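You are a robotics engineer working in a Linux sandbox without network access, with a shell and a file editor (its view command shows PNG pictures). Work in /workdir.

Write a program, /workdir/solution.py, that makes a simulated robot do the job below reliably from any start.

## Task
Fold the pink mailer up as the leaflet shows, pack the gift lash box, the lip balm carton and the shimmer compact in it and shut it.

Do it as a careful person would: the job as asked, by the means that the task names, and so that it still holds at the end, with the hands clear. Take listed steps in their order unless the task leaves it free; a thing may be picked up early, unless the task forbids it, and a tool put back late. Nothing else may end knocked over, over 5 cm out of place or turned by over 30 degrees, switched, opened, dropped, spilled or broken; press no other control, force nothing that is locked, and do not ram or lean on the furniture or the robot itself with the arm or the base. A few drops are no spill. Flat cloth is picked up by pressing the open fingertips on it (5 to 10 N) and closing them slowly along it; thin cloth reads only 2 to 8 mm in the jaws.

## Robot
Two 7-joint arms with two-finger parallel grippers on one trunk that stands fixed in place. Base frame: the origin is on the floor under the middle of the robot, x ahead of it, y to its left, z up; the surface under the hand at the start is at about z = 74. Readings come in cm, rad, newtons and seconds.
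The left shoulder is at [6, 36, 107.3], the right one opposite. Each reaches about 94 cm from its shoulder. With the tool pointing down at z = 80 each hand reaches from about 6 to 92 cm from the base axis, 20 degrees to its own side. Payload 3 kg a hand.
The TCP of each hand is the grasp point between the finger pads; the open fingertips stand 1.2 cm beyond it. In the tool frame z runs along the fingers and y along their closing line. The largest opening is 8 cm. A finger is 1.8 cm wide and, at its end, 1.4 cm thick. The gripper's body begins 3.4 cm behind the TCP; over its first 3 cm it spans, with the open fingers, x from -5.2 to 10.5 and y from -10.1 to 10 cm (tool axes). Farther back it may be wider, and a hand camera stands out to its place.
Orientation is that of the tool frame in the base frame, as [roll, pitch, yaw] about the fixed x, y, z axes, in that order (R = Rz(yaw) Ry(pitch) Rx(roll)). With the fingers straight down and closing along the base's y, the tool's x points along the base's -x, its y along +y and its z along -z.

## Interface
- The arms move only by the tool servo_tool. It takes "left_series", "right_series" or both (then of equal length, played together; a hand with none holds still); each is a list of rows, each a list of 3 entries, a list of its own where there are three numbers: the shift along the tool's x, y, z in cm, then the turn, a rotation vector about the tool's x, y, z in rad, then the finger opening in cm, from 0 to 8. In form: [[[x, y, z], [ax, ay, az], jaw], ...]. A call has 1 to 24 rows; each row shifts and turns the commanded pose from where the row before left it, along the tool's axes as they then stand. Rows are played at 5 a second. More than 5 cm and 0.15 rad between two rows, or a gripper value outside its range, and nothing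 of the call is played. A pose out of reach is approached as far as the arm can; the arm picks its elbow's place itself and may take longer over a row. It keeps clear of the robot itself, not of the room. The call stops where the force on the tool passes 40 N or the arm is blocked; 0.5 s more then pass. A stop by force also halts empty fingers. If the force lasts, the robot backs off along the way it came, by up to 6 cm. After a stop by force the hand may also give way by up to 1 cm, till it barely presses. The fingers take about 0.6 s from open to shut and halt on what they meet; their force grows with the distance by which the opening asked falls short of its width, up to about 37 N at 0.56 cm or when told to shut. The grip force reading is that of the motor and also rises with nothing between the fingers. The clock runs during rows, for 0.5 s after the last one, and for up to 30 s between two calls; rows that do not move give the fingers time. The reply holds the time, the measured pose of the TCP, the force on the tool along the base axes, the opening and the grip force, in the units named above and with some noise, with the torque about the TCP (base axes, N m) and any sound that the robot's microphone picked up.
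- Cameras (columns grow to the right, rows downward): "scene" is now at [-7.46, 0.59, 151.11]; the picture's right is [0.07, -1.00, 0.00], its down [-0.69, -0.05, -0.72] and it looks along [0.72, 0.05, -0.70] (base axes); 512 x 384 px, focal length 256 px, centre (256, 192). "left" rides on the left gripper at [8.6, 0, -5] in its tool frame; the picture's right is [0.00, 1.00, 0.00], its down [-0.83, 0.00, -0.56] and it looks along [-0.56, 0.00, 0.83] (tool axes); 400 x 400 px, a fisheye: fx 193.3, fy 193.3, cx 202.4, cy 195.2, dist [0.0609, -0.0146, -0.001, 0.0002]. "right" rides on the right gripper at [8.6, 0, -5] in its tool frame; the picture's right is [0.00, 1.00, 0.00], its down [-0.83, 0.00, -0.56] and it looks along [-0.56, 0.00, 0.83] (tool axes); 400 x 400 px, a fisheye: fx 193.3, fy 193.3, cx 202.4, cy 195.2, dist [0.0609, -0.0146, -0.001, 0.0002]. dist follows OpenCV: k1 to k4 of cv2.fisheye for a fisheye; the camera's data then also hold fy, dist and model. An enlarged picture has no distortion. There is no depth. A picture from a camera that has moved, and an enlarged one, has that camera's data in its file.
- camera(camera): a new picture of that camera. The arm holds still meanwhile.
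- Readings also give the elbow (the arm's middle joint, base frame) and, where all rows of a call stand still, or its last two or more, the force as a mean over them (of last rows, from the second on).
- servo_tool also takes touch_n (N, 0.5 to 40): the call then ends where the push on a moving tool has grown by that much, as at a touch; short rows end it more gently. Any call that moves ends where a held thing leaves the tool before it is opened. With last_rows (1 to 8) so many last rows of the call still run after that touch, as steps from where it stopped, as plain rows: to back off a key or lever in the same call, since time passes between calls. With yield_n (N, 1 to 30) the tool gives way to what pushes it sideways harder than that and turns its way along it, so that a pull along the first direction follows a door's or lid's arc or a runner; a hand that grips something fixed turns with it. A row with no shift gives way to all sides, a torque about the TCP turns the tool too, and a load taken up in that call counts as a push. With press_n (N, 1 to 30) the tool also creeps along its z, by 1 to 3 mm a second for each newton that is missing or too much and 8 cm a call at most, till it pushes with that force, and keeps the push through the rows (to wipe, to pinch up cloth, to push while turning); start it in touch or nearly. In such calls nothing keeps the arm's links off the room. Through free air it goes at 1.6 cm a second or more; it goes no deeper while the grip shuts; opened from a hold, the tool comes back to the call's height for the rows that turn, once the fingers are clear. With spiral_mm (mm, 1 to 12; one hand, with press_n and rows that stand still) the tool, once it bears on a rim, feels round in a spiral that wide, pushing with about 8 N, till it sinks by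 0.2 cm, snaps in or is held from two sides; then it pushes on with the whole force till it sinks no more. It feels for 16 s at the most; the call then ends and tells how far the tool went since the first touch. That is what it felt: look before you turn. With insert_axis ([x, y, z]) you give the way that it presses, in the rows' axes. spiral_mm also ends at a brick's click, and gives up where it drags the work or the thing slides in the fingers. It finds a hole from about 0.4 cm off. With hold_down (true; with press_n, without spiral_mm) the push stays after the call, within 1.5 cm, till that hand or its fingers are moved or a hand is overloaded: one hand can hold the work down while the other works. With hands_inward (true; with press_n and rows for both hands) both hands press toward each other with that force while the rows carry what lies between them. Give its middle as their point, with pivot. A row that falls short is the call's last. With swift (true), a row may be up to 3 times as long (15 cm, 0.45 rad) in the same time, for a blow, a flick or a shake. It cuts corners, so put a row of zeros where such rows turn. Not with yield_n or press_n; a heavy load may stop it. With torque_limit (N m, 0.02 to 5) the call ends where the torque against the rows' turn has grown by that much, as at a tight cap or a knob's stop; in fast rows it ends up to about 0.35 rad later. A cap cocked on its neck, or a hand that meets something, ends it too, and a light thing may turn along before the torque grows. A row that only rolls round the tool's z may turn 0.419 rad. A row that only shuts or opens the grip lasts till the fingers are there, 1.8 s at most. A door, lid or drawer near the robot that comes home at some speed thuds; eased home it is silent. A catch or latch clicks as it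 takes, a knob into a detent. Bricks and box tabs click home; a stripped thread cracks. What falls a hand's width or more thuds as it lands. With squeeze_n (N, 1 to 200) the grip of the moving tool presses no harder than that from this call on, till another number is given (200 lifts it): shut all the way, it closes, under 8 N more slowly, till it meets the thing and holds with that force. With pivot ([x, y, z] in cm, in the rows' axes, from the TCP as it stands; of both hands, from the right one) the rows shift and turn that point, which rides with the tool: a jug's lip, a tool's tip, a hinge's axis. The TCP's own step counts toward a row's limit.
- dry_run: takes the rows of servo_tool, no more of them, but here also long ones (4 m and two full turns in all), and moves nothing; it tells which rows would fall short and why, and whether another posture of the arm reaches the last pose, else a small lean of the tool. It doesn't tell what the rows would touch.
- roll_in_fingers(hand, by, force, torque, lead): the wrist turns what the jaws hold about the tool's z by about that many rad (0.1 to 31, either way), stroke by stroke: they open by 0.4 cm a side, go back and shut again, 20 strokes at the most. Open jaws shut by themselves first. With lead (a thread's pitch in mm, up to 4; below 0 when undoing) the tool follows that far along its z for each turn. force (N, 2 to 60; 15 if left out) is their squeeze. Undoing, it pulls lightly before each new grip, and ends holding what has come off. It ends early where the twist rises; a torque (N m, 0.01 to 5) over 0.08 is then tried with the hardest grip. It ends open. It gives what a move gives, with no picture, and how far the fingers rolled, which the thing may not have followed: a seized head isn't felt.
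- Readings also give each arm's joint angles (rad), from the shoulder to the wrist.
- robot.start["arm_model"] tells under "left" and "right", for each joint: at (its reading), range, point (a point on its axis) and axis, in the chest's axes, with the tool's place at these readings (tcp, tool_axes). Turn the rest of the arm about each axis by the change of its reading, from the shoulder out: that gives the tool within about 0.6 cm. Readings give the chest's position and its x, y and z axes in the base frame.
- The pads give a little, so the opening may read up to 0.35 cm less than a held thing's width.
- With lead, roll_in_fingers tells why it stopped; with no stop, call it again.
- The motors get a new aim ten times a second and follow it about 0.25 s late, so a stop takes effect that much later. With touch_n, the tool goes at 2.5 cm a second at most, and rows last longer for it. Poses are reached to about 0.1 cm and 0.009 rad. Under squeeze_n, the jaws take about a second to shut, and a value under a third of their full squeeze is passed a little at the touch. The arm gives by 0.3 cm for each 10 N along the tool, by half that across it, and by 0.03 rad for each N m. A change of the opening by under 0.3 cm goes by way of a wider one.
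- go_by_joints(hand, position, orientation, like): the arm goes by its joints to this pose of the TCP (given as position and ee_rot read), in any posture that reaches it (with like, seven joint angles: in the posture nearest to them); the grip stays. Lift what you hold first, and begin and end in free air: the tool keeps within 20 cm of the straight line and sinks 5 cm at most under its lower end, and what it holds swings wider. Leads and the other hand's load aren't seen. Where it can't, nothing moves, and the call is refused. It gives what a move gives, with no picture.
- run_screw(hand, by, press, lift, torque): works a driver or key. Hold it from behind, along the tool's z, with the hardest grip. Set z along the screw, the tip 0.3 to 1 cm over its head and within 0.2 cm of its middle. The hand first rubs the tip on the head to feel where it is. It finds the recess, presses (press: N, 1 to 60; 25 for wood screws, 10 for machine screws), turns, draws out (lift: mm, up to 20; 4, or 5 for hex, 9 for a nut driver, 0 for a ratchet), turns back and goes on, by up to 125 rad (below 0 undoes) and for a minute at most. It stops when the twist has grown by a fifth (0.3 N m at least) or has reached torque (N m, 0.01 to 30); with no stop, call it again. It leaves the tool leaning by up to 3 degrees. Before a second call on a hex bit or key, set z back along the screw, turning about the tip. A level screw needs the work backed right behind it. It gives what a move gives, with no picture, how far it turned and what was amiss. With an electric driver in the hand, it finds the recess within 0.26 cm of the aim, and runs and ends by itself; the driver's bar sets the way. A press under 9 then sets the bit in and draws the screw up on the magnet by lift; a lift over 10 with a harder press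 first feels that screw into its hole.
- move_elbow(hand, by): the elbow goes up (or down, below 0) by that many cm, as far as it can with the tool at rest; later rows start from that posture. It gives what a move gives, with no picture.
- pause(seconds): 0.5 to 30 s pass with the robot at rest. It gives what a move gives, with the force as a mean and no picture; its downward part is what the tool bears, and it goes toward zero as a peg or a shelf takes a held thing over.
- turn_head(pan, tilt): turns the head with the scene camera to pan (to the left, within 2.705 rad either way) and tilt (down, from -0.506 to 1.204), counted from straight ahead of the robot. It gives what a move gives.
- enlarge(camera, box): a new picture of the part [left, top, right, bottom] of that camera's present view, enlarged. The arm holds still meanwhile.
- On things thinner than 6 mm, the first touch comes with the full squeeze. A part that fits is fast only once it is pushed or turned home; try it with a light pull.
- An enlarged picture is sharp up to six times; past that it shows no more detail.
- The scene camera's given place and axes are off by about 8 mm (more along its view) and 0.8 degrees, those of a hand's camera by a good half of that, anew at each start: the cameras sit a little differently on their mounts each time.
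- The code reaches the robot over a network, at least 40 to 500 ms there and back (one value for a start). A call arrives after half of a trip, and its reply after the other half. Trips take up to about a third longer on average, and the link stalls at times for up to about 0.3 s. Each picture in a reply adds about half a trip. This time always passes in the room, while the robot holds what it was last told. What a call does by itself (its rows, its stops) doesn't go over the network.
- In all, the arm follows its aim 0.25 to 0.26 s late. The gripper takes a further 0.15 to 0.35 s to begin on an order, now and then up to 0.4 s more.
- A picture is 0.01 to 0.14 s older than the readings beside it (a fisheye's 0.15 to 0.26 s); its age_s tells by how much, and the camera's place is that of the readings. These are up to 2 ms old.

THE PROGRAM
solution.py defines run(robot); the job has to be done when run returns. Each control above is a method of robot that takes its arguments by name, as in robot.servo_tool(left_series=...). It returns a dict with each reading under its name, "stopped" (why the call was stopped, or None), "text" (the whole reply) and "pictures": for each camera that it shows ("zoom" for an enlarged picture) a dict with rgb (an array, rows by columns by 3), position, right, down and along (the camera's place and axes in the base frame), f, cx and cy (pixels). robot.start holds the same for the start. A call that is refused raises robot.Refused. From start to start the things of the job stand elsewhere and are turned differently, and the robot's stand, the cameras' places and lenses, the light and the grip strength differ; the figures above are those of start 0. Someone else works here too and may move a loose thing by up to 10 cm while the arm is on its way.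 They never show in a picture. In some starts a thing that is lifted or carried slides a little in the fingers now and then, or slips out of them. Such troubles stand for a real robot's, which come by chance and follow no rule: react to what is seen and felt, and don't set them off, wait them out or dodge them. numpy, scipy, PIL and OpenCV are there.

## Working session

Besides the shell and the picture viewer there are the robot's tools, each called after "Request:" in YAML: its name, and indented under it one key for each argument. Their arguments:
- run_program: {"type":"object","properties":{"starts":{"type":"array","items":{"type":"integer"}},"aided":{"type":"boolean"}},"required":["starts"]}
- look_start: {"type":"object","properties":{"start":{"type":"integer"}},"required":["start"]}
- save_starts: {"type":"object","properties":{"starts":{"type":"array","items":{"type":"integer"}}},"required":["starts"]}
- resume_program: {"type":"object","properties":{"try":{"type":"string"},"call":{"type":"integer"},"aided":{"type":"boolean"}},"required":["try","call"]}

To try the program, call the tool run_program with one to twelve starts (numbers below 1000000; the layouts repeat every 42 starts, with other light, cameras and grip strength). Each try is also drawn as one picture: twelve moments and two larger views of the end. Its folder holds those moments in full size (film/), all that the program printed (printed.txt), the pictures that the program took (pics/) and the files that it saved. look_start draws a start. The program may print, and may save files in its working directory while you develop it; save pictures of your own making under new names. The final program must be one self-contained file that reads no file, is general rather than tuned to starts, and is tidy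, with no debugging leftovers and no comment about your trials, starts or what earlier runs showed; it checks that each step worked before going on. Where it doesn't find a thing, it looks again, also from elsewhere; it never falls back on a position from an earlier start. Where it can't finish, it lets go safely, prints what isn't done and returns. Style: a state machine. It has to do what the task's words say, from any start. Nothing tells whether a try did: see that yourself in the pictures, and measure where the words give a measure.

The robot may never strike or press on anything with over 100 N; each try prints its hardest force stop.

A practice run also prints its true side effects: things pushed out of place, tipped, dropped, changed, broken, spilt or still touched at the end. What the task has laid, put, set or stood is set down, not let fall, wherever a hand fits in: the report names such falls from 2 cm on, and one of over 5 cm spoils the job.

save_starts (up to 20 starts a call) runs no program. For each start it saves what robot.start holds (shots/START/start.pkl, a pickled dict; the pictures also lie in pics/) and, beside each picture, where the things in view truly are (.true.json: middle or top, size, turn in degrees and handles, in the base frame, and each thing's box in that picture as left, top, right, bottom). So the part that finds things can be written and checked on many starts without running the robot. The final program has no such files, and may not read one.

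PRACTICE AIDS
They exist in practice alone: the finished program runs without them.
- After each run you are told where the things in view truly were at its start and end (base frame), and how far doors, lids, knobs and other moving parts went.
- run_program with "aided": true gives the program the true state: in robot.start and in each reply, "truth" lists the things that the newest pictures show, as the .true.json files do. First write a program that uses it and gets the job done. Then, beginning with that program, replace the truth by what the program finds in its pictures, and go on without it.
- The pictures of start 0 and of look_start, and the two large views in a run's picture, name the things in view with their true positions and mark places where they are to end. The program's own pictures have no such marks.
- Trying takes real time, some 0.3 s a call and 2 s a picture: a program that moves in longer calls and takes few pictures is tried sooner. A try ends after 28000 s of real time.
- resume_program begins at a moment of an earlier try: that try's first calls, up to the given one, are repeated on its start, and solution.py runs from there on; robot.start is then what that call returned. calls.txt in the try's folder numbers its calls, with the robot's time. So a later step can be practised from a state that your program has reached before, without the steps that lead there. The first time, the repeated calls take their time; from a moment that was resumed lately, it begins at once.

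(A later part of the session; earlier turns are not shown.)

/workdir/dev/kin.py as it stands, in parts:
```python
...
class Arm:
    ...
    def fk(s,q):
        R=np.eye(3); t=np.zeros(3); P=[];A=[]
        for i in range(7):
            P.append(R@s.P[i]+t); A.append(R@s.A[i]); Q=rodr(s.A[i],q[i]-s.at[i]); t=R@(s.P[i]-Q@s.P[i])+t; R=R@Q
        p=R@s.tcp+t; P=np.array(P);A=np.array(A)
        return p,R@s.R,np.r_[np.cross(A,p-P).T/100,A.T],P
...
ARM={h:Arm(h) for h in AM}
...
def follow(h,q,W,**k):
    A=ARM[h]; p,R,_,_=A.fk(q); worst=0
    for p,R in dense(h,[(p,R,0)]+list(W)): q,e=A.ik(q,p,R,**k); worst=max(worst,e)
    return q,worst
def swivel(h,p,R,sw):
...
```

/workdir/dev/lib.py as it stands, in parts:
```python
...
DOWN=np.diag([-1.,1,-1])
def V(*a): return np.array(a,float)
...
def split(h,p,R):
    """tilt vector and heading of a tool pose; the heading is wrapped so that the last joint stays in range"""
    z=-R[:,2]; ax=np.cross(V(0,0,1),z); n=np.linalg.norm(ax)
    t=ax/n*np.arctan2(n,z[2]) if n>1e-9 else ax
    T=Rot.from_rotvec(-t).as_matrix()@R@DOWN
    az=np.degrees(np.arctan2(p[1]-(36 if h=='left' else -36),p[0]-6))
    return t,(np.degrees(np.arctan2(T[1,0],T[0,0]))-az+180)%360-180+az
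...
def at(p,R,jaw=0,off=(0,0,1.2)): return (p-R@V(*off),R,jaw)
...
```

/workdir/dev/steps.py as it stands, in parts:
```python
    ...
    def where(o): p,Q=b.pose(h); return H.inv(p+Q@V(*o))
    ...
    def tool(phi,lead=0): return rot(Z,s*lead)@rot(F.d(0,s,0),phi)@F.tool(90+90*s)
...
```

View /tmp/m.png

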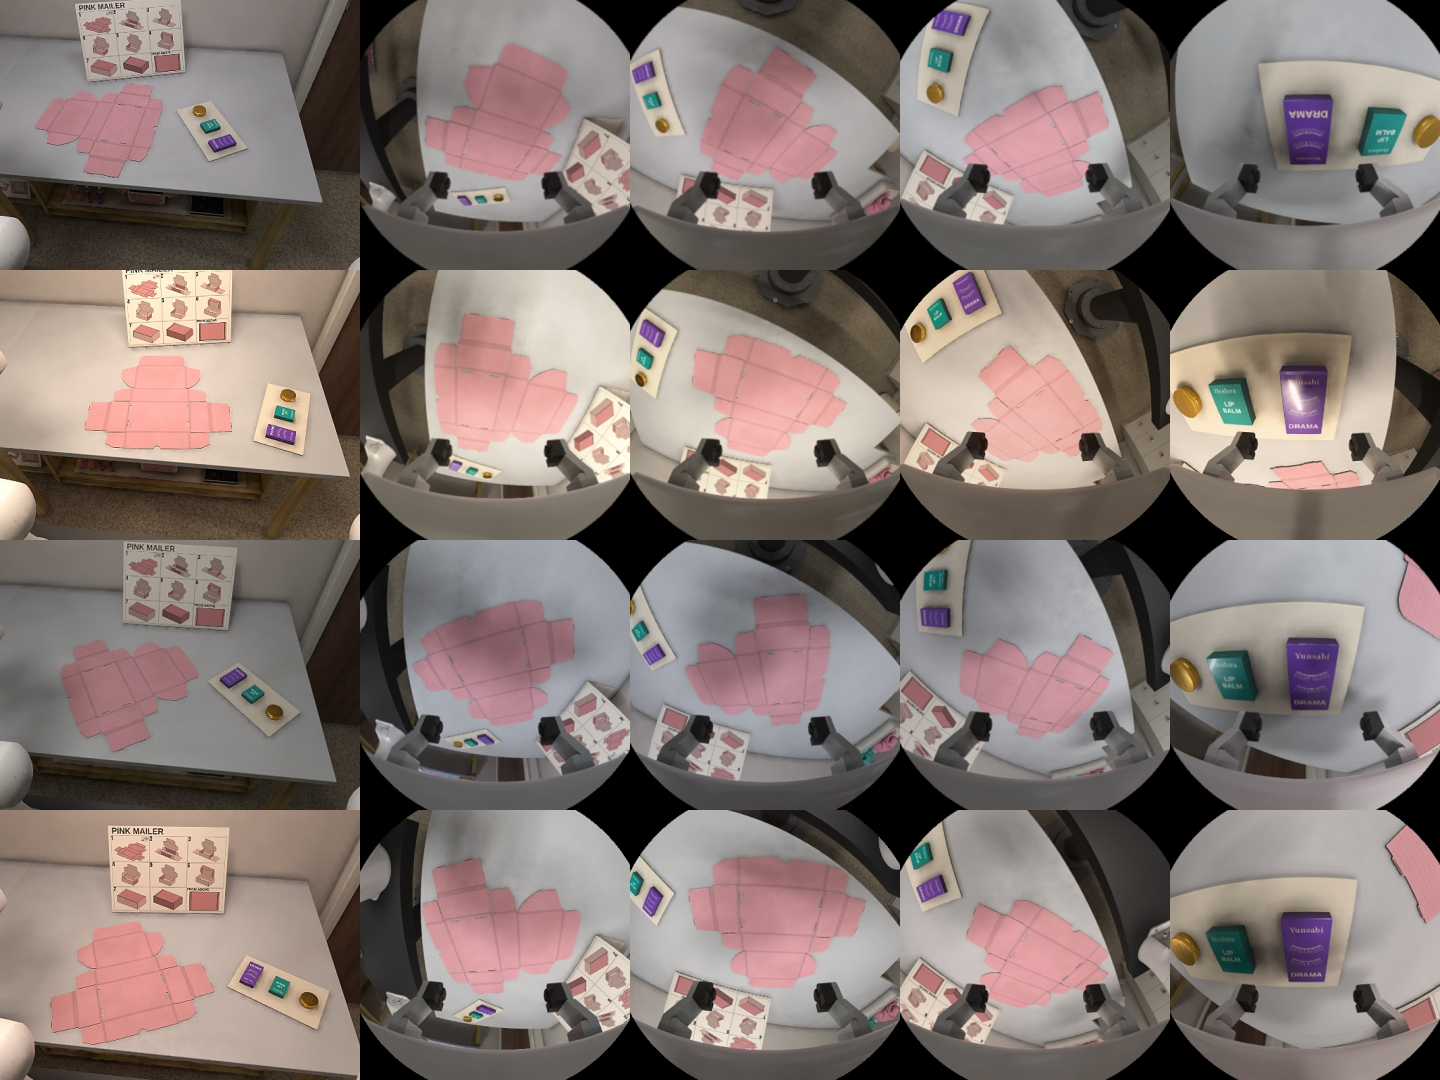

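```bash
cd /workdir; mkdir -p src; cat > src/a_base.py <<'E'
"""Folds a roll-end mailer from its flat blank, packs three gifts in it and shuts it.

Lengths are in cm and angles in degrees. The mailer's own frame has its origin under the middle of
the floor panel, X along the long side, Y toward the lid and Z up. A side is +1 (the mailer's right,
worked by the right hand) or -1 (its left, worked by the left hand).
"""
import re

import cv2
import numpy as np
from scipy.ndimage import map_coordinates
from scipy.spatial.transform import Rotation

TABLE = 74.0
CARD = 0.28
HAND = {1: 'right', -1: 'left'}
SHOULDER = {'right': np.array([6.0, -36.0, 107.3]), 'left': np.array([6.0, 36.0, 107.3])}
UP = np.array([0.0, 0.0, 1.0])
FINGERS_DOWN = np.diag([-1.0, 1.0, -1.0])


class Trouble(Exception):
    """A step did not go as it should."""


# ---------------------------------------------------------------- geometry

def vec(*values):
    return np.array(values, float)


def cos(angle):
    return np.cos(np.radians(angle))


def sin(angle):
    return np.sin(np.radians(angle))


def wrap(angle, period=360):
    return (angle + period / 2) % period - period / 2


def ramp(x, xs, ys):
    return float(np.interp(x, xs, ys))


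def unit(v):
    return v / np.maximum(np.linalg.norm(v, axis=-1, keepdims=True), 1e-9)


def turn(axis, angle):
    """Rotation matrix about a unit axis."""
    x, y, z = axis
    cross = np.array([[0, -z, y], [z, 0, -x], [-y, x, 0]], float)
    return np.eye(3) + sin(angle) * cross + (1 - cos(angle)) * cross @ cross


def turn_by(rotation_vector):
    return turn(unit(rotation_vector), np.linalg.norm(rotation_vector))


def bearing(hand, point):
    """Direction in which a point lies from a hand's shoulder."""
    offset = point[:2] - SHOULDER[hand][:2]
    return np.degrees(np.arctan2(offset[1], offset[0]))


class Frame:
    """An upright frame on the table."""

    def __init__(self, x, y, yaw):
        self.x, self.y, self.yaw = float(x), float(y), float(yaw)
        self.origin = vec(x, y, TABLE)
        self.axes = turn(UP, yaw)

    def point(self, x, y, z):
        return self.origin + self.axes @ vec(x, y, z)

    def along(self, x, y, z):
        return self.axes @ vec(x, y, z)

    def to_base(self, points):
        return points @ self.axes.T + self.origin

    def to_local(self, points):
        return (points - self.origin) @ self.axes

    def moved(self, x, y, yaw=0):
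        return Frame(*self.point(x, y, 0)[:2], self.yaw + yaw)

    def toward(self, other, part):
        return Frame(*(self.origin + (other.origin - self.origin) * part)[:2],
                     self.yaw + wrap(other.yaw - self.yaw) * part)

    def gap(self, other, radius=12):
        """How far points within the radius lie apart between the two frames."""
        return np.linalg.norm(other.origin - self.origin) + radius * abs(np.radians(wrap(other.yaw - self.yaw)))


# ---------------------------------------------------------------- the mailer's shape

class Panel:
    """A convex piece of card, given by its outline in the flat blank and by the crease it hangs on."""

    def __init__(self, parent, pivot, axis, outline):
        self.parent, self.pivot, self.axis = parent, vec(*pivot, CARD / 2), vec(*axis, 0)
        self.outline = np.array(outline, float)
        ends = np.roll(self.outline, -1, axis=0)
        self.normals = unit((ends - self.outline)[:, ::-1] * (1, -1))
        self.normals *= np.sign(((self.outline - self.outline.mean(0)) * self.normals).sum(1))[:, None]
        self.limits = (self.outline * self.normals).sum(1)
        rim, outward = [], []
        for start, end, normal in zip(self.outline, ends, self.normals):
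            count = max(1, round(np.linalg.norm(end - start) / 0.6))
            rim += [start + (end - start) * (k + 0.5) / count for k in range(count)]
            outward += [normal] * count
        self.rim = np.c_[rim, np.full(len(rim), CARD / 2)]
        self.outward = np.c_[outward, np.zeros(len(rim))]
        self.cut = None

    def covers(self, points, margin=0.0):
        return (points[:, :2] @ self.normals.T <= self.limits + margin).all(1)


def rectangle(x0, x1, y0, y1):
    return [(x0, y0), (x1, y0), (x1, y1), (x0, y1)]


def make_panels():
    tuck = [(8.7, 25.16), (8.7, 28.9), (8.45, 29.85), (7.75, 30.55), (6.8, 30.8)]
    ear = [(10, 6.7), (10, 12.55), (13.6, 12.3), (15.9, 11), (15.9, 7.1)]
    wing = [(9.22, 12.8), (11.3, 13.6), (13.3, 15.5), (14.6, 18.1), (14.6, 22.7), (9.22, 24.5)]
    panels = {
        'floor': Panel(None, (0, 0), (1, 0), rectangle(-10.33, 10.33, -6.4, 6.4)),
        'front': Panel('floor', (0, -6.4), (-1, 0), rectangle(-10, 10, -12.7, -6.4)),
        'back': Panel('floor', (0, 6.4), (1, 0), rectangle(-10, 10, 6.4, 12.7)),
        'lid': Panel('back', (0, 12.7), (1, 0), rectangle(-9.22, 9.22, 12.7, 25.16)),
        'tuck': Panel('lid', (0, 25.16), (1, 0), tuck + [(-x, y) for x, y in tuck[::-1]]),
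    }
    for side, hand in HAND.items():
        for name, parent, hinge, outline in (
                ('front ear', 'front', 10, [(x, -y) for x, y in ear]),
                ('back ear', 'back', 10, ear),
                ('outer', 'floor', 10.33, rectangle(10.33, 16.63, -6.55, 6.55)),
                ('ridge', f'{hand} outer', 16.63, rectangle(16.63, 17.31, -6.2, 6.2)),
                ('inner', f'{hand} ridge', 17.31, [(17.31, -6.2), (23.52, -5.9), (23.52, 5.9), (17.31, 6.2)]),
                ('wing', 'lid', 9.22, wing)):
            panels[f'{hand} {name}'] = Panel(parent, (side * hinge, 0), (0, -side),
                                             [(side * x, y) for x, y in outline])
    for name, panel in panels.items():
        keep = np.hypot(panel.rim[:, 0], panel.rim[:, 1] + 12.7) > 1.5     # the thumb notch
        panel.rim, panel.outward = panel.rim[keep], panel.outward[keep]
        beyond = panel.rim + 0.08 * panel.outward
        panel.cut = ~np.any([other.covers(beyond) for other in panels.values() if other is not panel], axis=0)
    return panels


PANELS = make_panels()


class Mailer:
    """Where the mailer stands and how far each crease is folded."""

    def __init__(self, frame, folds=None):
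        self.frame, self.folds = frame, dict.fromkeys(PANELS, 0.0) | (folds or {})

    def but(self, folds=None, frame=None):
        return Mailer(frame or self.frame, self.folds | (folds or {}))

    def placements(self):
        """For each panel, the rotation and shift from the flat blank to the base frame."""
        placed = {None: (self.frame.axes, self.frame.origin)}
        for name, panel in PANELS.items():
            rotation, shift = placed[panel.parent]
            if self.folds[name]:
                fold = turn(panel.axis, self.folds[name])
                rotation, shift = rotation @ fold, rotation @ (panel.pivot - fold @ panel.pivot) + shift
            placed[name] = rotation, shift
        del placed[None]
        return placed

    def corners(self):
        return np.vstack([np.c_[PANELS[name].outline, np.zeros(len(PANELS[name].outline))] @ rotation.T + shift
                          for name, (rotation, shift) in self.placements().items()])

E
cat > src/b_vision.py <<'E'

# ---------------------------------------------------------------- seeing

MOUNT_DOUBT = {'scene': vec(1.2, 1.2, 1.8, 1, 1, 1), 'left': np.full(6, 0.6), 'right': np.full(6, 0.6)}


class View:
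    """A picture, with colours taken relative to the table and its camera's mounting error allowed for."""

    def __init__(self, picture, camera, mounts):
        self.picture, self.camera, self.mounts = picture, camera, mounts
        self.given_axes = np.array([picture[key] for key in ('right', 'down', 'along')], float)
        self.rgb = self.balanced(np.asarray(picture['rgb'], np.float32))
        red, green, blue = cv2.split(cv2.GaussianBlur(self.rgb, (0, 0), 0.6))
        excess = red - green
        self.pink = np.maximum(excess - np.maximum(abs(blue - green - 0.15 * excess) - 0.3 * excess - 3, 0), 0)
        self.is_pink = np.clip(self.pink / (red + green + 20) * 20 - 0.6, 0, 1)

    @staticmethod
    def balanced(rgb):
        pixels = cv2.blur(rgb, (5, 5))[::4, ::4].reshape(-1, 3)
        pixels = pixels[pixels[:, 1] > 0.6 * np.percentile(pixels[:, 1], 85)]
        redness = pixels[:, 0] / (pixels[:, 1] + 1)
        low, high = np.percentile(redness, (10, 35))
        grey = np.median(pixels[(redness >= low) & (redness <= high)], axis=0)
        return rgb * (grey[1] / (grey + 1e-3))

    def pose(self, mounts=None):
        error = (mounts or self.mounts)[self.camera]
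        return self.picture['position'] + error[:3] @ self.given_axes, turn_by(error[3:]) @ self.given_axes

    def project(self, points, mounts=None):
        eye, axes = self.pose(mounts)
        local, data = (points - eye) @ axes.T, self.picture
        if data.get('model') == 'fisheye':
            angle = np.arctan2(np.hypot(local[..., 0], local[..., 1]), local[..., 2])
            radius = angle * np.polyval([*data['dist'][::-1], 1], np.minimum(angle, 1.6) ** 2)
            flat = unit(local[..., :2]) * radius[..., None]
        else:
            flat = local[..., :2] / np.maximum(local[..., 2:], 1e-3)
        return flat * (data['f'], data.get('fy', data['f'])) + (data['cx'] - 0.5, data['cy'] - 0.5)

    def shows(self, pixels):
        return ((pixels > 3) & (pixels < np.array(self.pink.shape[::-1]) - 4)).all(-1)

    @staticmethod
    def sample(image, pixels):
        return map_coordinates(image, [pixels[..., 1], pixels[..., 0]], order=1, mode='constant')

    def from_above(self, image, centre, half, height, step):
        """The picture laid on a level plane; gives the new picture and the place of each of its pixels."""
        x, y = np.meshgrid(*[np.arange(c - h, c + h, step) for c, h in zip(centre, half)], indexing='ij')
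        places = np.dstack([x, y, np.full_like(x, height)])
        pixels = self.project(places).astype(np.float32)
        return cv2.remap(image, pixels[..., 0], pixels[..., 1], cv2.INTER_LINEAR), places


class Edges:
    """Points on the mailer's outlines at which a view should show pink on one side only."""

    def __init__(self, mailer, view, panels=None, clear=0.4):
        eye, placed = view.pose()[0], mailer.placements()
        parts = []
        for name in panels or PANELS:
            panel, (rotation, shift) = PANELS[name], placed[name]
            sight = unit((eye - shift) @ rotation - panel.rim)
            rim = panel.rim + np.sign(sight[:, 2:]) * UP * CARD / 2
            cut_shows = panel.cut & ((sight * panel.outward).sum(1) > 0.35)
            parts.append((np.full(len(rim), name, object), rim, rim @ rotation.T + shift,
                          panel.outward @ rotation.T, cut_shows, abs(sight[:, 2]) > 0.12))
        names, flat, points, outward, cut_shows, broad = [np.concatenate(column) for column in zip(*parts)]
        pixels = view.project(points)
        tangent = unit(view.project(points + 0.1 * np.cross(outward, np.array([placed[n][0][:, 2] for n in names])))
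                       - pixels)
        normal = tangent[:, ::-1] * (1, -1)
        normal *= np.sign(((view.project(points + 0.1 * outward) - pixels) * normal).sum(1))[:, None]
        hidden = self.first_hit(placed, eye, points - 0.25 * outward, names) < 0.995
        free = np.isinf(self.first_hit(placed, eye, points + clear * outward, names))
        keep = broad & ~hidden & (free | cut_shows) & view.shows(pixels)
        self.view, self.names, self.flat, self.free = view, names[keep], flat[keep], free[keep]
        self.points, self.outward, self.pixels, self.normal = points[keep], outward[keep], pixels[keep], normal[keep]
        self.scale = view.picture['f'] / np.linalg.norm(self.points - eye, axis=1)

    @staticmethod
    def first_hit(placed, eye, targets, own):
        """Where each sight line first meets another panel, as a part of the way to its target."""
        first = np.full(len(targets), np.inf)
        for name, (rotation, shift) in placed.items():
            start, line = (eye - shift) @ rotation, (targets - eye) @ rotation
            part = (CARD / 2 - start[2]) / np.where(abs(line[:, 2]) < 1e-6, 1e-6, line[:, 2])
            hit = PANELS[name].covers(start + part[:, None] * line, 0.05) & (part > 0) & (own != name)
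            first = np.where(hit, np.minimum(first, part), first)
        return first

    def points_of(self, mailer):
        points = np.zeros_like(self.flat)
        for name, (rotation, shift) in mailer.placements().items():
            chosen = self.names == name
            points[chosen] = self.flat[chosen] @ rotation.T + shift
        return points

    def match(self, reach):
        """For each point, the offset in pixels to the best fall of pink within reach, and how clear that is."""
        spans = np.maximum(reach * self.scale, 2.0)
        steps = np.arange(-np.ceil(spans.max(initial=2)) - 2, np.ceil(spans.max(initial=2)) + 2.1, 0.5)
        profile = self.view.sample(self.view.pink, self.pixels[:, None] + steps[:, None] * self.normal[:, None])
        inside, outside, steps = profile[:, :-6], profile[:, 6:], steps[3:-3]
        fall = inside - outside
        clarity = fall / (inside + 6)
        merit = np.where(abs(steps) <= spans[:, None], fall * np.maximum(clarity, 0), 0)
        best = (merit * (1 - 0.4 * (steps / spans[:, None]) ** 2)).argmax(1).clip(1, len(steps) - 2)
        rows = np.arange(len(best))
        before, peak, after = (fall[rows, best + k] for k in (-1, 0, 1))
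        fine = np.clip((after - before) / np.maximum(2 * (2 * peak - before - after), 1e-3), -1, 1)
        return steps[best] + 0.5 * fine, np.where(peak > 6, np.clip(clarity[rows, best] * 3 - 0.75, 0, 1), 0)

    def support(self, reach=0.15):
        """How many of the points lie on a pink edge."""
        offset, clarity = self.match(reach)
        return (clarity * np.exp(-0.5 * (offset / np.maximum(reach * self.scale, 1.5)) ** 2)).sum()


def place_mailer(mailer, view, reach, yaw_reach):
    """The place near the mailer's at which its outline best encloses the view's pink."""
    edges = Edges(mailer, view, clear=1.2)
    every = max(1, edges.free.sum() // 90)
    points, outward = edges.points[edges.free][::every], edges.outward[edges.free][::every]
    if len(points) < 10:
        return mailer
    probes = mailer.frame.to_local(np.array([points - outward, points + 1.2 * outward]))
    grid = np.arange(-reach, reach + 0.1, 1.0)
    shifts = np.array([(x, y, 0) for x in grid for y in grid])
    best = -np.inf, mailer.frame
    for yaw in mailer.frame.yaw + np.arange(-yaw_reach, yaw_reach + 0.1, 3):
        turned = Frame(mailer.frame.x, mailer.frame.y, yaw).to_base(probes)
        seen = view.sample(view.is_pink, view.project(turned + shifts[:, None, None])).mean(2)
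        scores = seen[:, 0] - seen[:, 1]
        if scores.max() > best[0]:
            best = scores.max(), Frame(*(mailer.frame.origin + shifts[scores.argmax()])[:2], wrap(yaw))
    return mailer.but(frame=best[1])


def fit_mailer(mailer, views, folds=(), cameras=(), reaches=(1.5, 0.8, 0.4, 0.25)):
    """Fits the mailer's place, the named folds and the named cameras' mounting errors to the views' edges."""
    mounts = views[0].mounts
    start = np.r_[mailer.frame.x, mailer.frame.y, mailer.frame.yaw, [mailer.folds[name] for name in folds],
                  np.zeros(6 * len(cameras))]
    doubt = np.concatenate([vec(5, 5, 15), np.full(len(folds), 6.0)] + [MOUNT_DOUBT[name] for name in cameras])

    def unpack(values):
        errors = values[3 + len(folds):].reshape(-1, 6)
        return (mailer.but(dict(zip(folds, values[3:])), Frame(*values[:3])), mounts | dict(zip(cameras, errors)))

    values = np.concatenate([start[:3 + len(folds)]] + [mounts[name] for name in cameras])
    for reach in reaches:
        all_edges = [Edges(unpack(values)[0], view) for view in views]
        offsets, clarity = map(np.concatenate, zip(*[edges.match(reach) for edges in all_edges]))
        width = np.concatenate([np.maximum(0.3 * reach * edges.scale, 0.4) for edges in all_edges])

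        def misses(trial):
            shape, errors = unpack(trial)
            return np.concatenate([((edges.view.project(edges.points_of(shape), errors) - edges.pixels)
                                    * edges.normal).sum(1) for edges in all_edges]) - offsets

        miss = misses(values)
        slopes = np.transpose([(misses(values + 0.01 * step) - miss) / 0.01 for step in np.eye(len(values))])
        change = np.zeros(len(values))
        for spread in (4, 2, 1, 1, 1):
            weights = clarity / (width ** 2 + ((miss + slopes @ change) / spread) ** 2)
            change = np.linalg.solve((slopes.T * weights) @ slopes + np.diag(doubt ** -2.0),
                                     (start - values) / doubt ** 2 - (slopes.T * weights) @ miss)
        values = values + change
        mounts.update(unpack(values)[1])
    return unpack(values)[0]


def agreement(mailer, views, panels=None):
    """The part of the expected edges that the views bear out."""
    all_edges = [Edges(mailer, view, panels) for view in views]
    return sum(edges.support(0.25) for edges in all_edges) / max(sum(len(edges.flat) for edges in all_edges), 8)


def search_blank(view):
    """The flat blank's rough place, from the pink patches on the table."""
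    pink, places = view.from_above(view.is_pink, (62, 10), (42, 62), TABLE, 1.0)
    density = cv2.blur(pink, (25, 25))
    centre = places.reshape(-1, 3)[density.argmax()]
    guesses = [place_mailer(Mailer(Frame(centre[0], centre[1], yaw).moved(0, -4)), view, 7, 15)
               for yaw in range(0, 360, 30)]
    guesses = [fit_mailer(guess, [view], reaches=(2.5, 1.5, 0.8)) for guess in guesses]
    return max(guesses, key=lambda guess: Edges(guess, view).support(0.5))

E
cat > dev/v1.py <<'E'
import pickle,sys,time
exec(open('src/a_base.py').read()); exec(open('src/b_vision.py').read())
np.set_printoptions(precision=2,suppress=True,linewidth=200)
PIV={'back wall':(0,6.4),'front wall':(0,-6.4),'left outer wall':(-10.33,0),'right outer wall':(10.33,0),'lid':(0,12.7),'tuck flap':(0,25.16),'left wall top':(-16.63,0),'right wall top':(16.63,0),'left inner wall':(-17.31,0),'right inner wall':(17.31,0)}
def truth(T):
    A=[(0,0)];B=[T['pink mailer']['centre'][:2]]
    for n,x in T.items():
        if n[12:] in PIV: A.append(PIV[n[12:]]);B.append(x['pivot'][:2])
    A=np.array(A,float);B=np.array(B);a=A-A.mean(0);c=B-B.mean(0)
    y=np.degrees(np.arctan2((a[:,0]*c[:,1]-a[:,1]*c[:,0]).sum(),(a*c).sum())); o=B.mean(0)-turn(UP,y)[:2,:2]@A.mean(0); return Frame(*o,y)
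def err(m,G): return np.r_[G.to_local(m.frame.origin)[:2],wrap(m.frame.yaw-G.yaw)]
def cal(s):
    D=pickle.load(open(f'runs/052_start{s}/data.pkl','rb')); G=truth(D['truth']); M={c:np.zeros(6) for c in MOUNT_DOUBT}
    t=time.time(); W=View(D['wide'],'scene',M); m=search_blank(W); e0=err(m,G); t1=time.time()
    H=[View(D[k],k[:-1],M) for k in ('left0','left1','left2','right0')]; Zm=View(D['zoom'],'scene',M)
    m=fit_mailer(place_mailer(m,H[1],5,6),[H[1]]); e1=err(m,G)
    m=fit_mailer(m,H,cameras=('left','right'),reaches=(2,1.2,0.7,0.4,0.25,0.25))
    e2=err(m,G)
    m2=fit_mailer(place_mailer(m,Zm,5,6),[Zm]); M['scene'][:3]=Zm.given_axes@(m.frame.origin-m2.frame.origin)
    m=fit_mailer(m,H+[Zm],cameras=('left','right','scene'),reaches=(1.5,0.8,0.4,0.25,0.25))
    print(s,e0,e1,e2,err(m,G),np.array([agreement(m,[v]) for v in H+[Zm,W]]),f'{t1-t:.1f} {time.time()-t1:.1f}s'); print('    ',*M.values())
    return D,m,M,H,Zm
if __name__=='__main__':
    for s in (0,2,7,9,10,12,14,16): cal(s)
E
python3 dev/v1.py
```

```text
0 [-3.16  0.13  0.07] [ 0.4  -0.14  0.23] [ 0.06 -0.02 -0.03] [ 0.06 -0.02 -0.04] [0.83 0.89 0.88 0.76 0.9  0.89] 3.3 2.7s
     [ 0.33 -1.07 -0.99 -0.82 -0.6   0.32] [ 0.12 -0.12 -0.3  -0.15  0.15 -0.19] [-0.27  0.58 -0.1   0.28 -0.16 -0.29]
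2 [-0.14  0.49 -0.44] [-0.26 -0.02  0.01] [ 0.1  0.1 -0.1] [ 0.1  0.1 -0.1] [0.89 0.88 0.86 0.83 0.84 0.84] 4.0 2.6s
     [ 0.21 -0.16  0.48  0.21  0.11  0.28] [ 0.    0.4   0.14 -0.21  0.45  0.13] [-0.56  0.14  0.17 -0.1   0.73  0.13]
7 [ 1.87 -1.46  0.29] [ 0.39 -0.08  0.05] [ 0.02 -0.04  0.11] [ 0.02 -0.04  0.11] [0.87 0.85 0.86 0.83 0.84 0.84] 3.1 2.9s
     [ 0.12 -0.81 -0.16 -0.47  0.74 -0.37] [ 0.35 -0.01  0.46 -0.28 -0.11 -0.03] [ 0.23  0.68  0.7  -1.11 -0.08  0.12]
9 [ 2.37 -0.78 -0.82] [0.39 0.65 0.41] [ 0.04 -0.03 -0.35] [ 0.04 -0.03 -0.35] [0.84 0.89 0.87 0.83 0.91 0.91] 3.5 2.8s
     [-0.74 -0.21 -0.37  1.    0.35  0.41] [-0.04  0.31 -0.31 -0.48  1.09 -0.07] [ 0.16 -0.38  0.08 -0.22  0.04 -0.31]
10 [0.02 1.72 0.12] [-0.24  0.32 -0.25] [0.26 0.04 0.49] [0.26 0.04 0.47] [0.88 0.88 0.86 0.72 0.85 0.85] 3.5 2.8s
     [ 1.03 -0.87 -0.5   1.21  0.47  0.27] [-0.27  0.07 -0.23  0.02  0.09  0.82] [-0.04  0.78 -0.59 -0.35 -0.04  0.61]
12 [-1.19 -0.67  0.07] [0.45 0.44 0.12] [-0.    0.06 -0.29] [ 0.    0.06 -0.29] [0.86 0.9  0.9  0.86 0.92 0.91] 3.5 2.7s
     [-0.24  0.1  -0.67  0.28 -0.79  0.07] [ 0.69 -0.24  0.3   0.03  0.43 -0.22] [-0.4  -0.02  0.33  0.19 -0.04  0.04]
14 [-0.81 -1.25  0.45] [-0.31  0.41 -0.25] [-0.03 -0.14  0.19] [-0.03 -0.14  0.19] [0.87 0.88 0.85 0.77 0.87 0.84] 3.2 3.0s
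     [ 0.42 -0.09 -0.01 -0.52  0.07 -0.25] [-0.44 -0.23 -0.05  0.24  0.12  0.53] [-0.2  -0.03 -0.04  0.07 -0.25  0.15]
16 [ 0.11  0.29 -0.62] [-0.39 -0.32 -0.32] [ 0.07 -0.14  0.18] [ 0.07 -0.14  0.17] [0.89 0.91 0.87 0.82 0.84 0.84] 3.4 2.9s
     [-0.17  0.12  0.33  0.07  0.04  0.74] [ 0.11 -0.06  0.47  0.34  0.22  0.45] [ 0.09 -0.06  0.05 -0.36 -0.29  0.19]
```

```bash
cd /workdir; cat > dev/v2.py <<'E'
exec(open('dev/v1.py').read().split("if __name__")[0])
S=36; X,Y=np.meshgrid(np.arange(0,25,1/S),np.arange(32,-14,-1/S)); acc=0;n=0; R={}
for s in (0,2,7,9,10,12,14,16):
    D,m,M,H,Zm=cal(s)
    for v in H[:3]+[Zm]:
        e=Edges(m,v); o,c=e.match(0.5); cm=o/np.maximum(((v.project(e.points+0.1*e.outward)-e.pixels)*e.normal).sum(1)*10,1e-3)
        for nm,f,x,cc in zip(e.names,e.flat,cm,c):
            if cc>0.6: R.setdefault((nm.replace('left ','').replace('right ',''),round(abs(f[0]),1),round(f[1],1)),[]).append(x)
    for sg in (1,-1):
        p=Zm.project(m.frame.to_base(np.dstack([sg*X,Y,X*0+CARD]))).astype('f4'); im=cv2.remap(Zm.rgb,p[...,0],p[...,1],cv2.INTER_CUBIC); acc=acc+im/im.mean()*170; n+=1
im=np.clip(acc/n,0,255).astype('u1').copy()
for p in PANELS.values(): cv2.polylines(im,[np.int32(np.c_[p.outline[:,0]*S,(32-p.outline[:,1])*S]*16)],True,(0,0,255),1,cv2.LINE_AA,4)
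cv2.imwrite('/tmp/m.png',cv2.rotate(im,cv2.ROTATE_90_CLOCKWISE)[...,::-1])
for nm in sorted({k[0] for k in R}):
    print(nm,' '.join(f'({k[1]},{k[2]}){np.median(v):+.2f}' for k,v in sorted(R.items(),key=lambda kv:(kv[0][2],kv[0][1])) if k[0]==nm and len(v)>8))
E
python3 dev/v2.py | tail -10
```

```text
     [-0.17  0.12  0.33  0.07  0.04  0.74] [ 0.11 -0.06  0.47  0.34  0.22  0.45] [ 0.09 -0.06  0.05 -0.36 -0.29  0.19]
back ear (15.9,7.4)+0.08 (15.9,7.9)+0.10 (15.9,8.5)+0.10 (15.9,9.0)+0.10 (15.9,9.6)+0.09 (15.9,10.2)+0.09 (15.9,10.7)+0.05 (15.6,11.2)-0.06 (15.0,11.5)-0.05 (14.5,11.8)-0.07 (13.9,12.1)-0.09 (13.3,12.3)-0.08 (11.5,12.4)-0.05 (12.1,12.4)-0.06 (12.7,12.4)-0.05 (10.3,12.5)-0.09 (10.9,12.5)-0.08
front (1.8,-12.7)+0.02 (2.4,-12.7)+0.02 (3.0,-12.7)+0.01 (3.6,-12.7)+0.02 (4.2,-12.7)+0.01 (4.8,-12.7)+0.03 (5.5,-12.7)+0.02 (6.1,-12.7)+0.03 (6.7,-12.7)+0.02 (7.3,-12.7)+0.02 (7.9,-12.7)+0.01 (8.5,-12.7)+0.01 (9.1,-12.7)+0.02 (9.7,-12.7)+0.02
front ear (10.3,-12.5)+0.00 (10.9,-12.5)-0.01 (11.5,-12.4)-0.01 (12.1,-12.4)-0.02 (12.7,-12.4)-0.01 (13.3,-12.3)-0.04 (13.9,-12.1)-0.06 (14.5,-11.8)-0.05 (15.0,-11.5)-0.03 (15.6,-11.2)-0.02 (15.9,-10.7)+0.07 (15.9,-10.2)+0.10 (15.9,-9.6)+0.10 (15.9,-9.0)+0.10 (15.9,-8.5)+0.10 (15.9,-7.9)+0.11 (15.9,-7.4)+0.09
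inner (17.6,-6.2)-0.07 (18.2,-6.2)-0.06 (18.9,-6.1)-0.04 (19.5,-6.1)-0.05 (20.1,-6.1)-0.05 (20.7,-6.0)-0.06 (21.3,-6.0)-0.05 (22.0,-6.0)-0.06 (22.6,-5.9)-0.06 (23.2,-5.9)-0.07 (23.5,-5.6)-0.08 (23.5,-5.0)-0.07 (23.5,-4.4)+0.09 (23.5,-3.8)+0.14 (23.5,-3.2)+0.16 (23.5,-2.7)+0.14 (23.5,-2.1)-0.01 (23.5,-1.5)-0.09 (23.5,-0.9)-0.09 (23.5,-0.3)-0.10 (23.5,0.3)-0.09 (23.5,0.9)-0.09 (23.5,1.5)-0.09 (23.5,2.1)+0.00 (23.5,2.7)+0.15 (23.5,3.2)+0.15 (23.5,3.8)+0.15 (23.5,4.4)+0.08 (23.5,5.0)-0.08 (23.5,5.6)-0.11 (22.6,5.9)-0.08 (23.2,5.9)-0.08 (20.7,6.0)-0.07 (21.3,6.0)-0.08 (22.0,6.0)-0.07 (18.9,6.1)-0.07 (19.5,6.1)-0.08 (20.1,6.1)-0.07 (17.6,6.2)-0.09 (18.2,6.2)-0.08
lid (9.2,24.3)+0.24 (9.2,24.9)+0.04 (8.9,25.2)+0.04
outer (15.7,-6.6)-0.07 (16.3,-6.6)-0.01 (16.6,-6.3)+0.11 (16.6,6.3)+0.08 (16.3,6.6)-0.05
ridge (17.0,-6.2)+0.00 (17.0,6.2)-0.05
tuck (8.7,25.5)+0.11 (8.7,26.1)+0.06 (8.7,26.7)+0.05 (8.7,27.3)+0.06 (8.7,28.0)+0.06 (8.7,28.6)+0.03 (8.6,29.1)+0.01 (8.5,29.6)-0.04 (8.3,30.0)-0.06 (7.9,30.4)-0.05 (7.5,30.6)-0.03 (7.0,30.7)+0.00 (0.0,30.8)+0.06 (0.6,30.8)+0.06 (1.2,30.8)+0.06 (1.8,30.8)+0.06 (2.4,30.8)+0.06 (3.0,30.8)+0.06 (3.5,30.8)+0.05 (4.1,30.8)+0.05 (4.7,30.8)+0.06 (5.3,30.8)+0.05 (5.9,30.8)+0.05 (6.5,30.8)+0.04
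wing (10.0,13.1)-0.10 (10.5,13.3)-0.06 (11.0,13.5)-0.10 (11.5,13.8)-0.13 (11.9,14.2)-0.09 (12.3,14.6)-0.12 (12.7,14.9)-0.16 (13.1,15.3)-0.23 (13.4,15.8)-0.23 (13.7,16.3)-0.16 (14.0,16.8)-0.13 (14.2,17.3)-0.10 (14.5,17.8)-0.08 (14.6,18.4)-0.03 (14.6,19.0)+0.00 (14.6,19.5)+0.02 (14.6,20.1)+0.00 (14.6,20.7)+0.00 (14.6,21.3)+0.00 (14.6,21.8)+0.00 (14.6,22.4)-0.04 (14.3,22.8)-0.09 (13.7,23.0)-0.06 (13.1,23.2)-0.05 (12.5,23.4)-0.04 (11.9,23.6)-0.03 (11.3,23.8)-0.01 (10.7,24.0)-0.01 (10.1,24.2)+0.00 (9.5,24.4)+0.04
```

View /tmp/m.png

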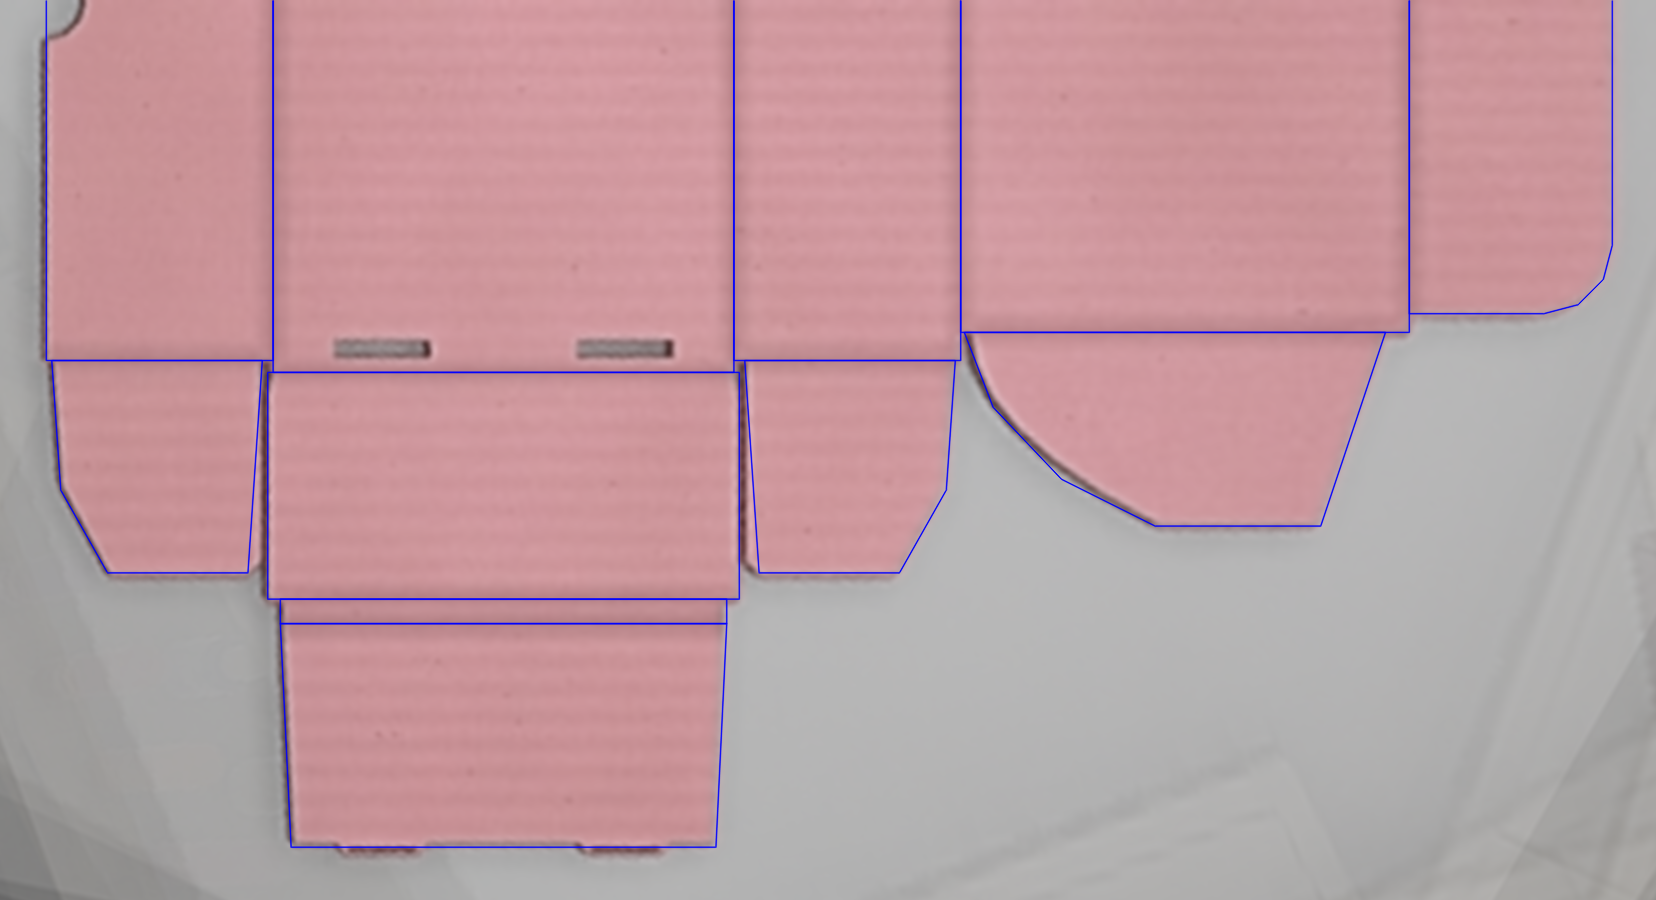

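```bash
cd /workdir; python3 - <<'E'
s=open('src/a_base.py').read()
s=s.replace("tuck = [(8.7, 25.16), (8.7, 28.9), (8.45, 29.85), (7.75, 30.55), (6.8, 30.8)]","tuck = [(8.75, 25.16), (8.75, 28.8), (8.42, 29.8), (7.72, 30.52), (6.7, 30.85)]")
s=s.replace("ear = [(10, 6.7), (10, 12.55), (13.6, 12.3), (15.9, 11), (15.9, 7.1)]","ear = [(10, 6.7), (10, 12.5), (13.6, 12.25), (16, 10.9), (16, 7.05), (15.6, 6.7)]")
s=s.replace("wing = [(9.22, 12.8), (11.3, 13.6), (13.3, 15.5), (14.6, 18.1), (14.6, 22.7), (9.22, 24.5)]","wing = [(9.22, 12.9), (11, 13.55), (12.3, 14.75), (13.5, 16.3), (14.6, 18.3), (14.6, 22.62), (9.22, 24.53)]")
s=s.replace("[(17.31, -6.2), (23.52, -5.9), (23.52, 5.9), (17.31, 6.2)]","[(17.31, -6.13), (23.44, -5.83), (23.44, 5.83), (17.31, 6.13)]")
s=s.replace("""        keep = np.hypot(panel.rim[:, 0], panel.rim[:, 1] + 12.7) > 1.5     # the thumb notch
        panel.rim, panel.outward = panel.rim[keep], panel.outward[keep]
""","""        x, y = abs(panel.rim[:, 0]), panel.rim[:, 1]
        notch, tabs = np.hypot(x, y + 12.7) < 1.5, (x > 23.3) & (abs(abs(y) - 3.3) < 1.4)
        panel.rim, panel.outward = panel.rim[~notch & ~tabs], panel.outward[~notch & ~tabs]
""")
open('src/a_base.py','w').write(s)
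E
python3 dev/v1.py | grep -v '^   '
cat > dev/k1.py <<'E'
exec(open('/workdir/dev/geo.py').read()); exec(open('/workdir/dev/kin.py').read())
import json
def split(h,p,R):
    z=-R[:,2]; ax=np.cross(V(0,0,1),z); n=np.linalg.norm(ax)
    t=ax/n*np.arctan2(n,z[2]) if n>1e-9 else ax
    T=Rot.from_rotvec(-t).as_matrix()@R@DOWN
    az=np.degrees(np.arctan2(p[1]-(36 if h=='left' else -36),p[0]-6))+(45 if h=='right' else -45)
    return t,(np.degrees(np.arctan2(T[1,0],T[0,0]))-az+180)%360-180+az
def caps(h,q):
    p,R,_,P=ARM[h].fk(q); z=R[:,2]
    L=[(P[3],P[4],6.5),(P[4],P[6]-z*10.7,5.5),(P[6]-z*12,p-z*11,4.8)]
    return np.vstack([np.c_[np.linspace(a,b,10),np.full(10,r)] for a,b,r in L])
def gap(qa,qb):
    A=caps('left',qa);B=caps('right',qb); return (np.linalg.norm(A[:,None,:3]-B[None,:,:3],axis=2)-A[:,None,3]-B[None,:,3]).min()
def marg(h,q): l=ARM[h].lim; return min((q-l[:,0]).min(),(l[:,1]-q).min(),q[5],q[3]-0.6)
LAY=[]
for s in range(30):
    T={}
    for c in ['scene','left','right']:
        for t in json.load(open(f'shots/{s}/pics/000_{c}.true.json'))['things']: T[t['name']]=t
    m=T['pink mailer']; LAY.append((s,Frame(*m['centre'][:2],m['yaw']),T))
def run_path(h,W):
    w=(V(40,50 if h=='left' else -48,103),DOWN,8); q=swivel(h,w[0],w[1],0); Q=[];worst=0;m=9
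    for x in W:
        q,e=follow(h,q,[x]); Q.append(q); worst=max(worst,e); m=min(m,marg(h,q))
    return Q,worst,m
if __name__=='__main__':
  for s,F,T in sorted(LAY,key=lambda l:l[1].yaw):
    if s not in (12,7,2,18,17,16,29,11,5,22,4,23,8,9,0,20,25,13,26): continue
    out=''
    for h,g in (('right','left'),('left','right')):
        if (h=='left' and F.yaw>-80): continue
        for v in (-4.4,0,4.4):
            R=F.tool(90,-35); Hq,e1,m1=run_path(g,[at(F.p(-0.4*v,3,14),F.tool(90),8),at(F.p(-0.4*v,3,0.8),R,8)])
            W=[at(F.p(v,-14,10),F.tool(-90),2),at(F.p(v,-13.6,0),F.tool(-90),2),at(F.p(v,-12.5,3),F.tool(-90,-16),2),at(F.p(v,-6.9,4.85),F.tool(-90),2)]
            Q,e2,m2=run_path(h,W)
            out+=f' | {h[0]}{v:+.0f} e{e1:.0f},{e2:.0f} m{m1:.2f},{m2:.2f} g{min(gap(*((Hq[-1],q) if g=="left" else (q,Hq[-1]))) for q in Q):.0f}'
    print(s,F,out)
E
python3 dev/k1.py
```

```text
0 [-3.34  0.08 -0.16] [ 0.4  -0.15  0.22] [ 0.08 -0.01  0.03] [ 0.08 -0.01  0.03] [0.83 0.92 0.94 0.79 0.96 0.94] 3.2 2.5s
2 [-0.14  0.46 -0.44] [-0.25 -0.06  0.01] [ 0.1   0.09 -0.1 ] [ 0.1   0.09 -0.1 ] [0.96 0.94 0.9  0.87 0.86 0.84] 2.4 2.3s
7 [ 1.95 -1.5   0.47] [ 0.35 -0.17 -0.06] [ 0.02 -0.06  0.08] [ 0.02 -0.06  0.08] [0.95 0.91 0.91 0.9  0.86 0.85] 2.8 2.7s
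9 [ 2.38 -0.79 -0.83] [0.4  0.6  0.35] [ 0.08 -0.02 -0.21] [ 0.07 -0.02 -0.21] [0.84 0.93 0.93 0.83 0.99 0.98] 3.2 2.7s
10 [0.02 1.71 0.08] [-0.2   0.26 -0.19] [0.26 0.02 0.51] [0.26 0.02 0.49] [0.95 0.94 0.89 0.76 0.88 0.85] 2.9 2.6s
12 [-1.18 -0.68  0.08] [0.44 0.42 0.28] [-0.    0.04 -0.23] [ 0.    0.04 -0.22] [0.91 0.97 0.97 0.89 0.98 0.98] 2.8 2.2s
14 [-0.82 -1.28  0.36] [-0.33  0.4  -0.37] [-0.05 -0.14  0.02] [-0.05 -0.14  0.03] [0.89 0.96 0.89 0.78 0.89 0.85] 2.8 2.6s
16 [ 0.13  0.27 -0.61] [-0.29 -0.3  -0.4 ] [ 0.08 -0.17  0.15] [ 0.08 -0.17  0.15] [0.93 0.99 0.91 0.86 0.87 0.86] 3.3 2.9s
12 Frame(53.10,27.40,-149.00)  | r-4 e5,13 m0.00,-0.02 g-7 | r+0 e5,10 m0.00,-0.31 g-11 | r+4 e5,17 m0.00,-0.50 g-8 | l-4 e0,0 m0.45,0.10 g9 | l+0 e0,0 m0.40,0.01 g8 | l+4 e0,0 m0.21,-0.08 g9
7 Frame(51.70,6.20,-105.00)  | r-4 e0,0 m0.70,0.14 g-5 | r+0 e0,0 m0.69,0.10 g-3 | r+4 e0,0 m0.68,0.05 g2 | l-4 e0,0 m0.72,-0.31 g9 | l+0 e0,0 m0.67,-0.26 g6 | l+4 e0,0 m0.63,-0.00 g3
2 Frame(54.40,25.40,-91.00)  | r-4 e0,0 m0.62,0.38 g-4 | r+0 e0,0 m0.62,0.45 g-4 | r+4 e0,0 m0.61,0.41 g-0 | l-4 e9,0 m-0.23,-0.40 g8 | l+0 e10,0 m-0.33,-0.37 g4 | l+4 e12,0 m-0.30,-0.34 g1
18 Frame(49.20,9.30,-86.00)  | r-4 e0,0 m0.64,0.31 g-2 | r+0 e0,0 m0.63,0.29 g1 | r+4 e0,0 m0.62,0.26 g5 | l-4 e0,3 m0.62,0.00 g7 | l+0 e0,1 m0.54,0.00 g3 | l+4 e0,0 m0.45,0.06 g-1
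29 Frame(43.30,26.20,-84.00)  | r-4 e0,0 m0.37,0.34 g-1 | r+0 e0,0 m0.35,0.31 g-1 | r+4 e0,0 m0.34,0.27 g1 | l-4 e3,15 m-0.25,-0.58 g8 | l+0 e4,10 m0.05,-0.49 g5 | l+4 e6,5 m-0.00,-0.07 g1
17 Frame(40.70,29.00,-74.00)  | r-4 e0,0 m0.28,0.44 g0 | r+0 e0,0 m0.25,0.42 g-0 | r+4 e0,0 m0.23,0.40 g2
16 Frame(40.10,17.30,-67.00)  | r-4 e0,0 m0.38,0.38 g1 | r+0 e0,0 m0.34,0.32 g2 | r+4 e0,0 m0.30,0.23 g5
11 Frame(63.90,20.60,-61.00)  | r-4 e0,0 m0.67,0.43 g-1 | r+0 e0,0 m0.71,0.38 g3 | r+4 e0,0 m0.74,0.33 g7
5 Frame(44.50,10.30,-59.00)  | r-4 e0,0 m0.58,0.14 g3 | r+0 e0,0 m0.56,0.05 g5 | r+4 e0,0 m0.51,-0.06 g7
22 Frame(58.70,15.70,-46.00)  | r-4 e0,0 m0.72,0.18 g4 | r+0 e0,0 m0.69,0.16 g6 | r+4 e0,0 m0.67,0.15 g9
4 Frame(48.70,5.00,-26.00)  | r-4 e0,0 m0.47,-0.15 g8 | r+0 e0,0 m0.45,-0.10 g8 | r+4 e0,0 m0.44,-0.04 g9
23 Frame(63.90,0.90,-25.00)  | r-4 e0,0 m0.64,0.10 g9 | r+0 e0,0 m0.69,0.17 g8 | r+4 e0,0 m0.69,0.24 g9
8 Frame(55.50,12.60,-14.00)  | r-4 e0,0 m0.48,0.12 g8 | r+0 e0,0 m0.46,0.18 g8 | r+4 e0,0 m0.45,0.25 g9
9 Frame(59.00,-0.50,-11.00)  | r-4 e0,0 m0.40,0.13 g9 | r+0 e0,0 m0.36,0.21 g8 | r+4 e0,0 m0.32,0.29 g9
0 Frame(69.00,25.30,-5.00)  | r-4 e0,0 m0.73,0.12 g8 | r+0 e0,3 m0.70,0.02 g10 | r+4 e0,6 m0.67,-0.50 g12
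20 Frame(59.40,1.10,-4.00)  | r-4 e0,0 m0.30,0.21 g9 | r+0 e0,0 m0.26,0.29 g8 | r+4 e0,0 m0.22,0.38 g9
25 Frame(62.50,16.30,17.00)  | r-4 e0,0 m0.12,0.59 g9 | r+0 e0,0 m0.08,0.69 g8 | r+4 e0,0 m0.04,0.34 g9
13 Frame(53.10,19.50,20.00)  | r-4 e0,0 m-0.06,0.46 g8 | r+0 e0,0 m-0.11,0.56 g8 | r+4 e0,0 m-0.17,0.67 g9
26 Frame(55.20,11.20,28.00)  | r-4 e0,0 m-0.28,0.53 g9 | r+0 e0,0 m-0.32,0.63 g8 | r+4 e0,0 m-0.36,0.74 g9
```

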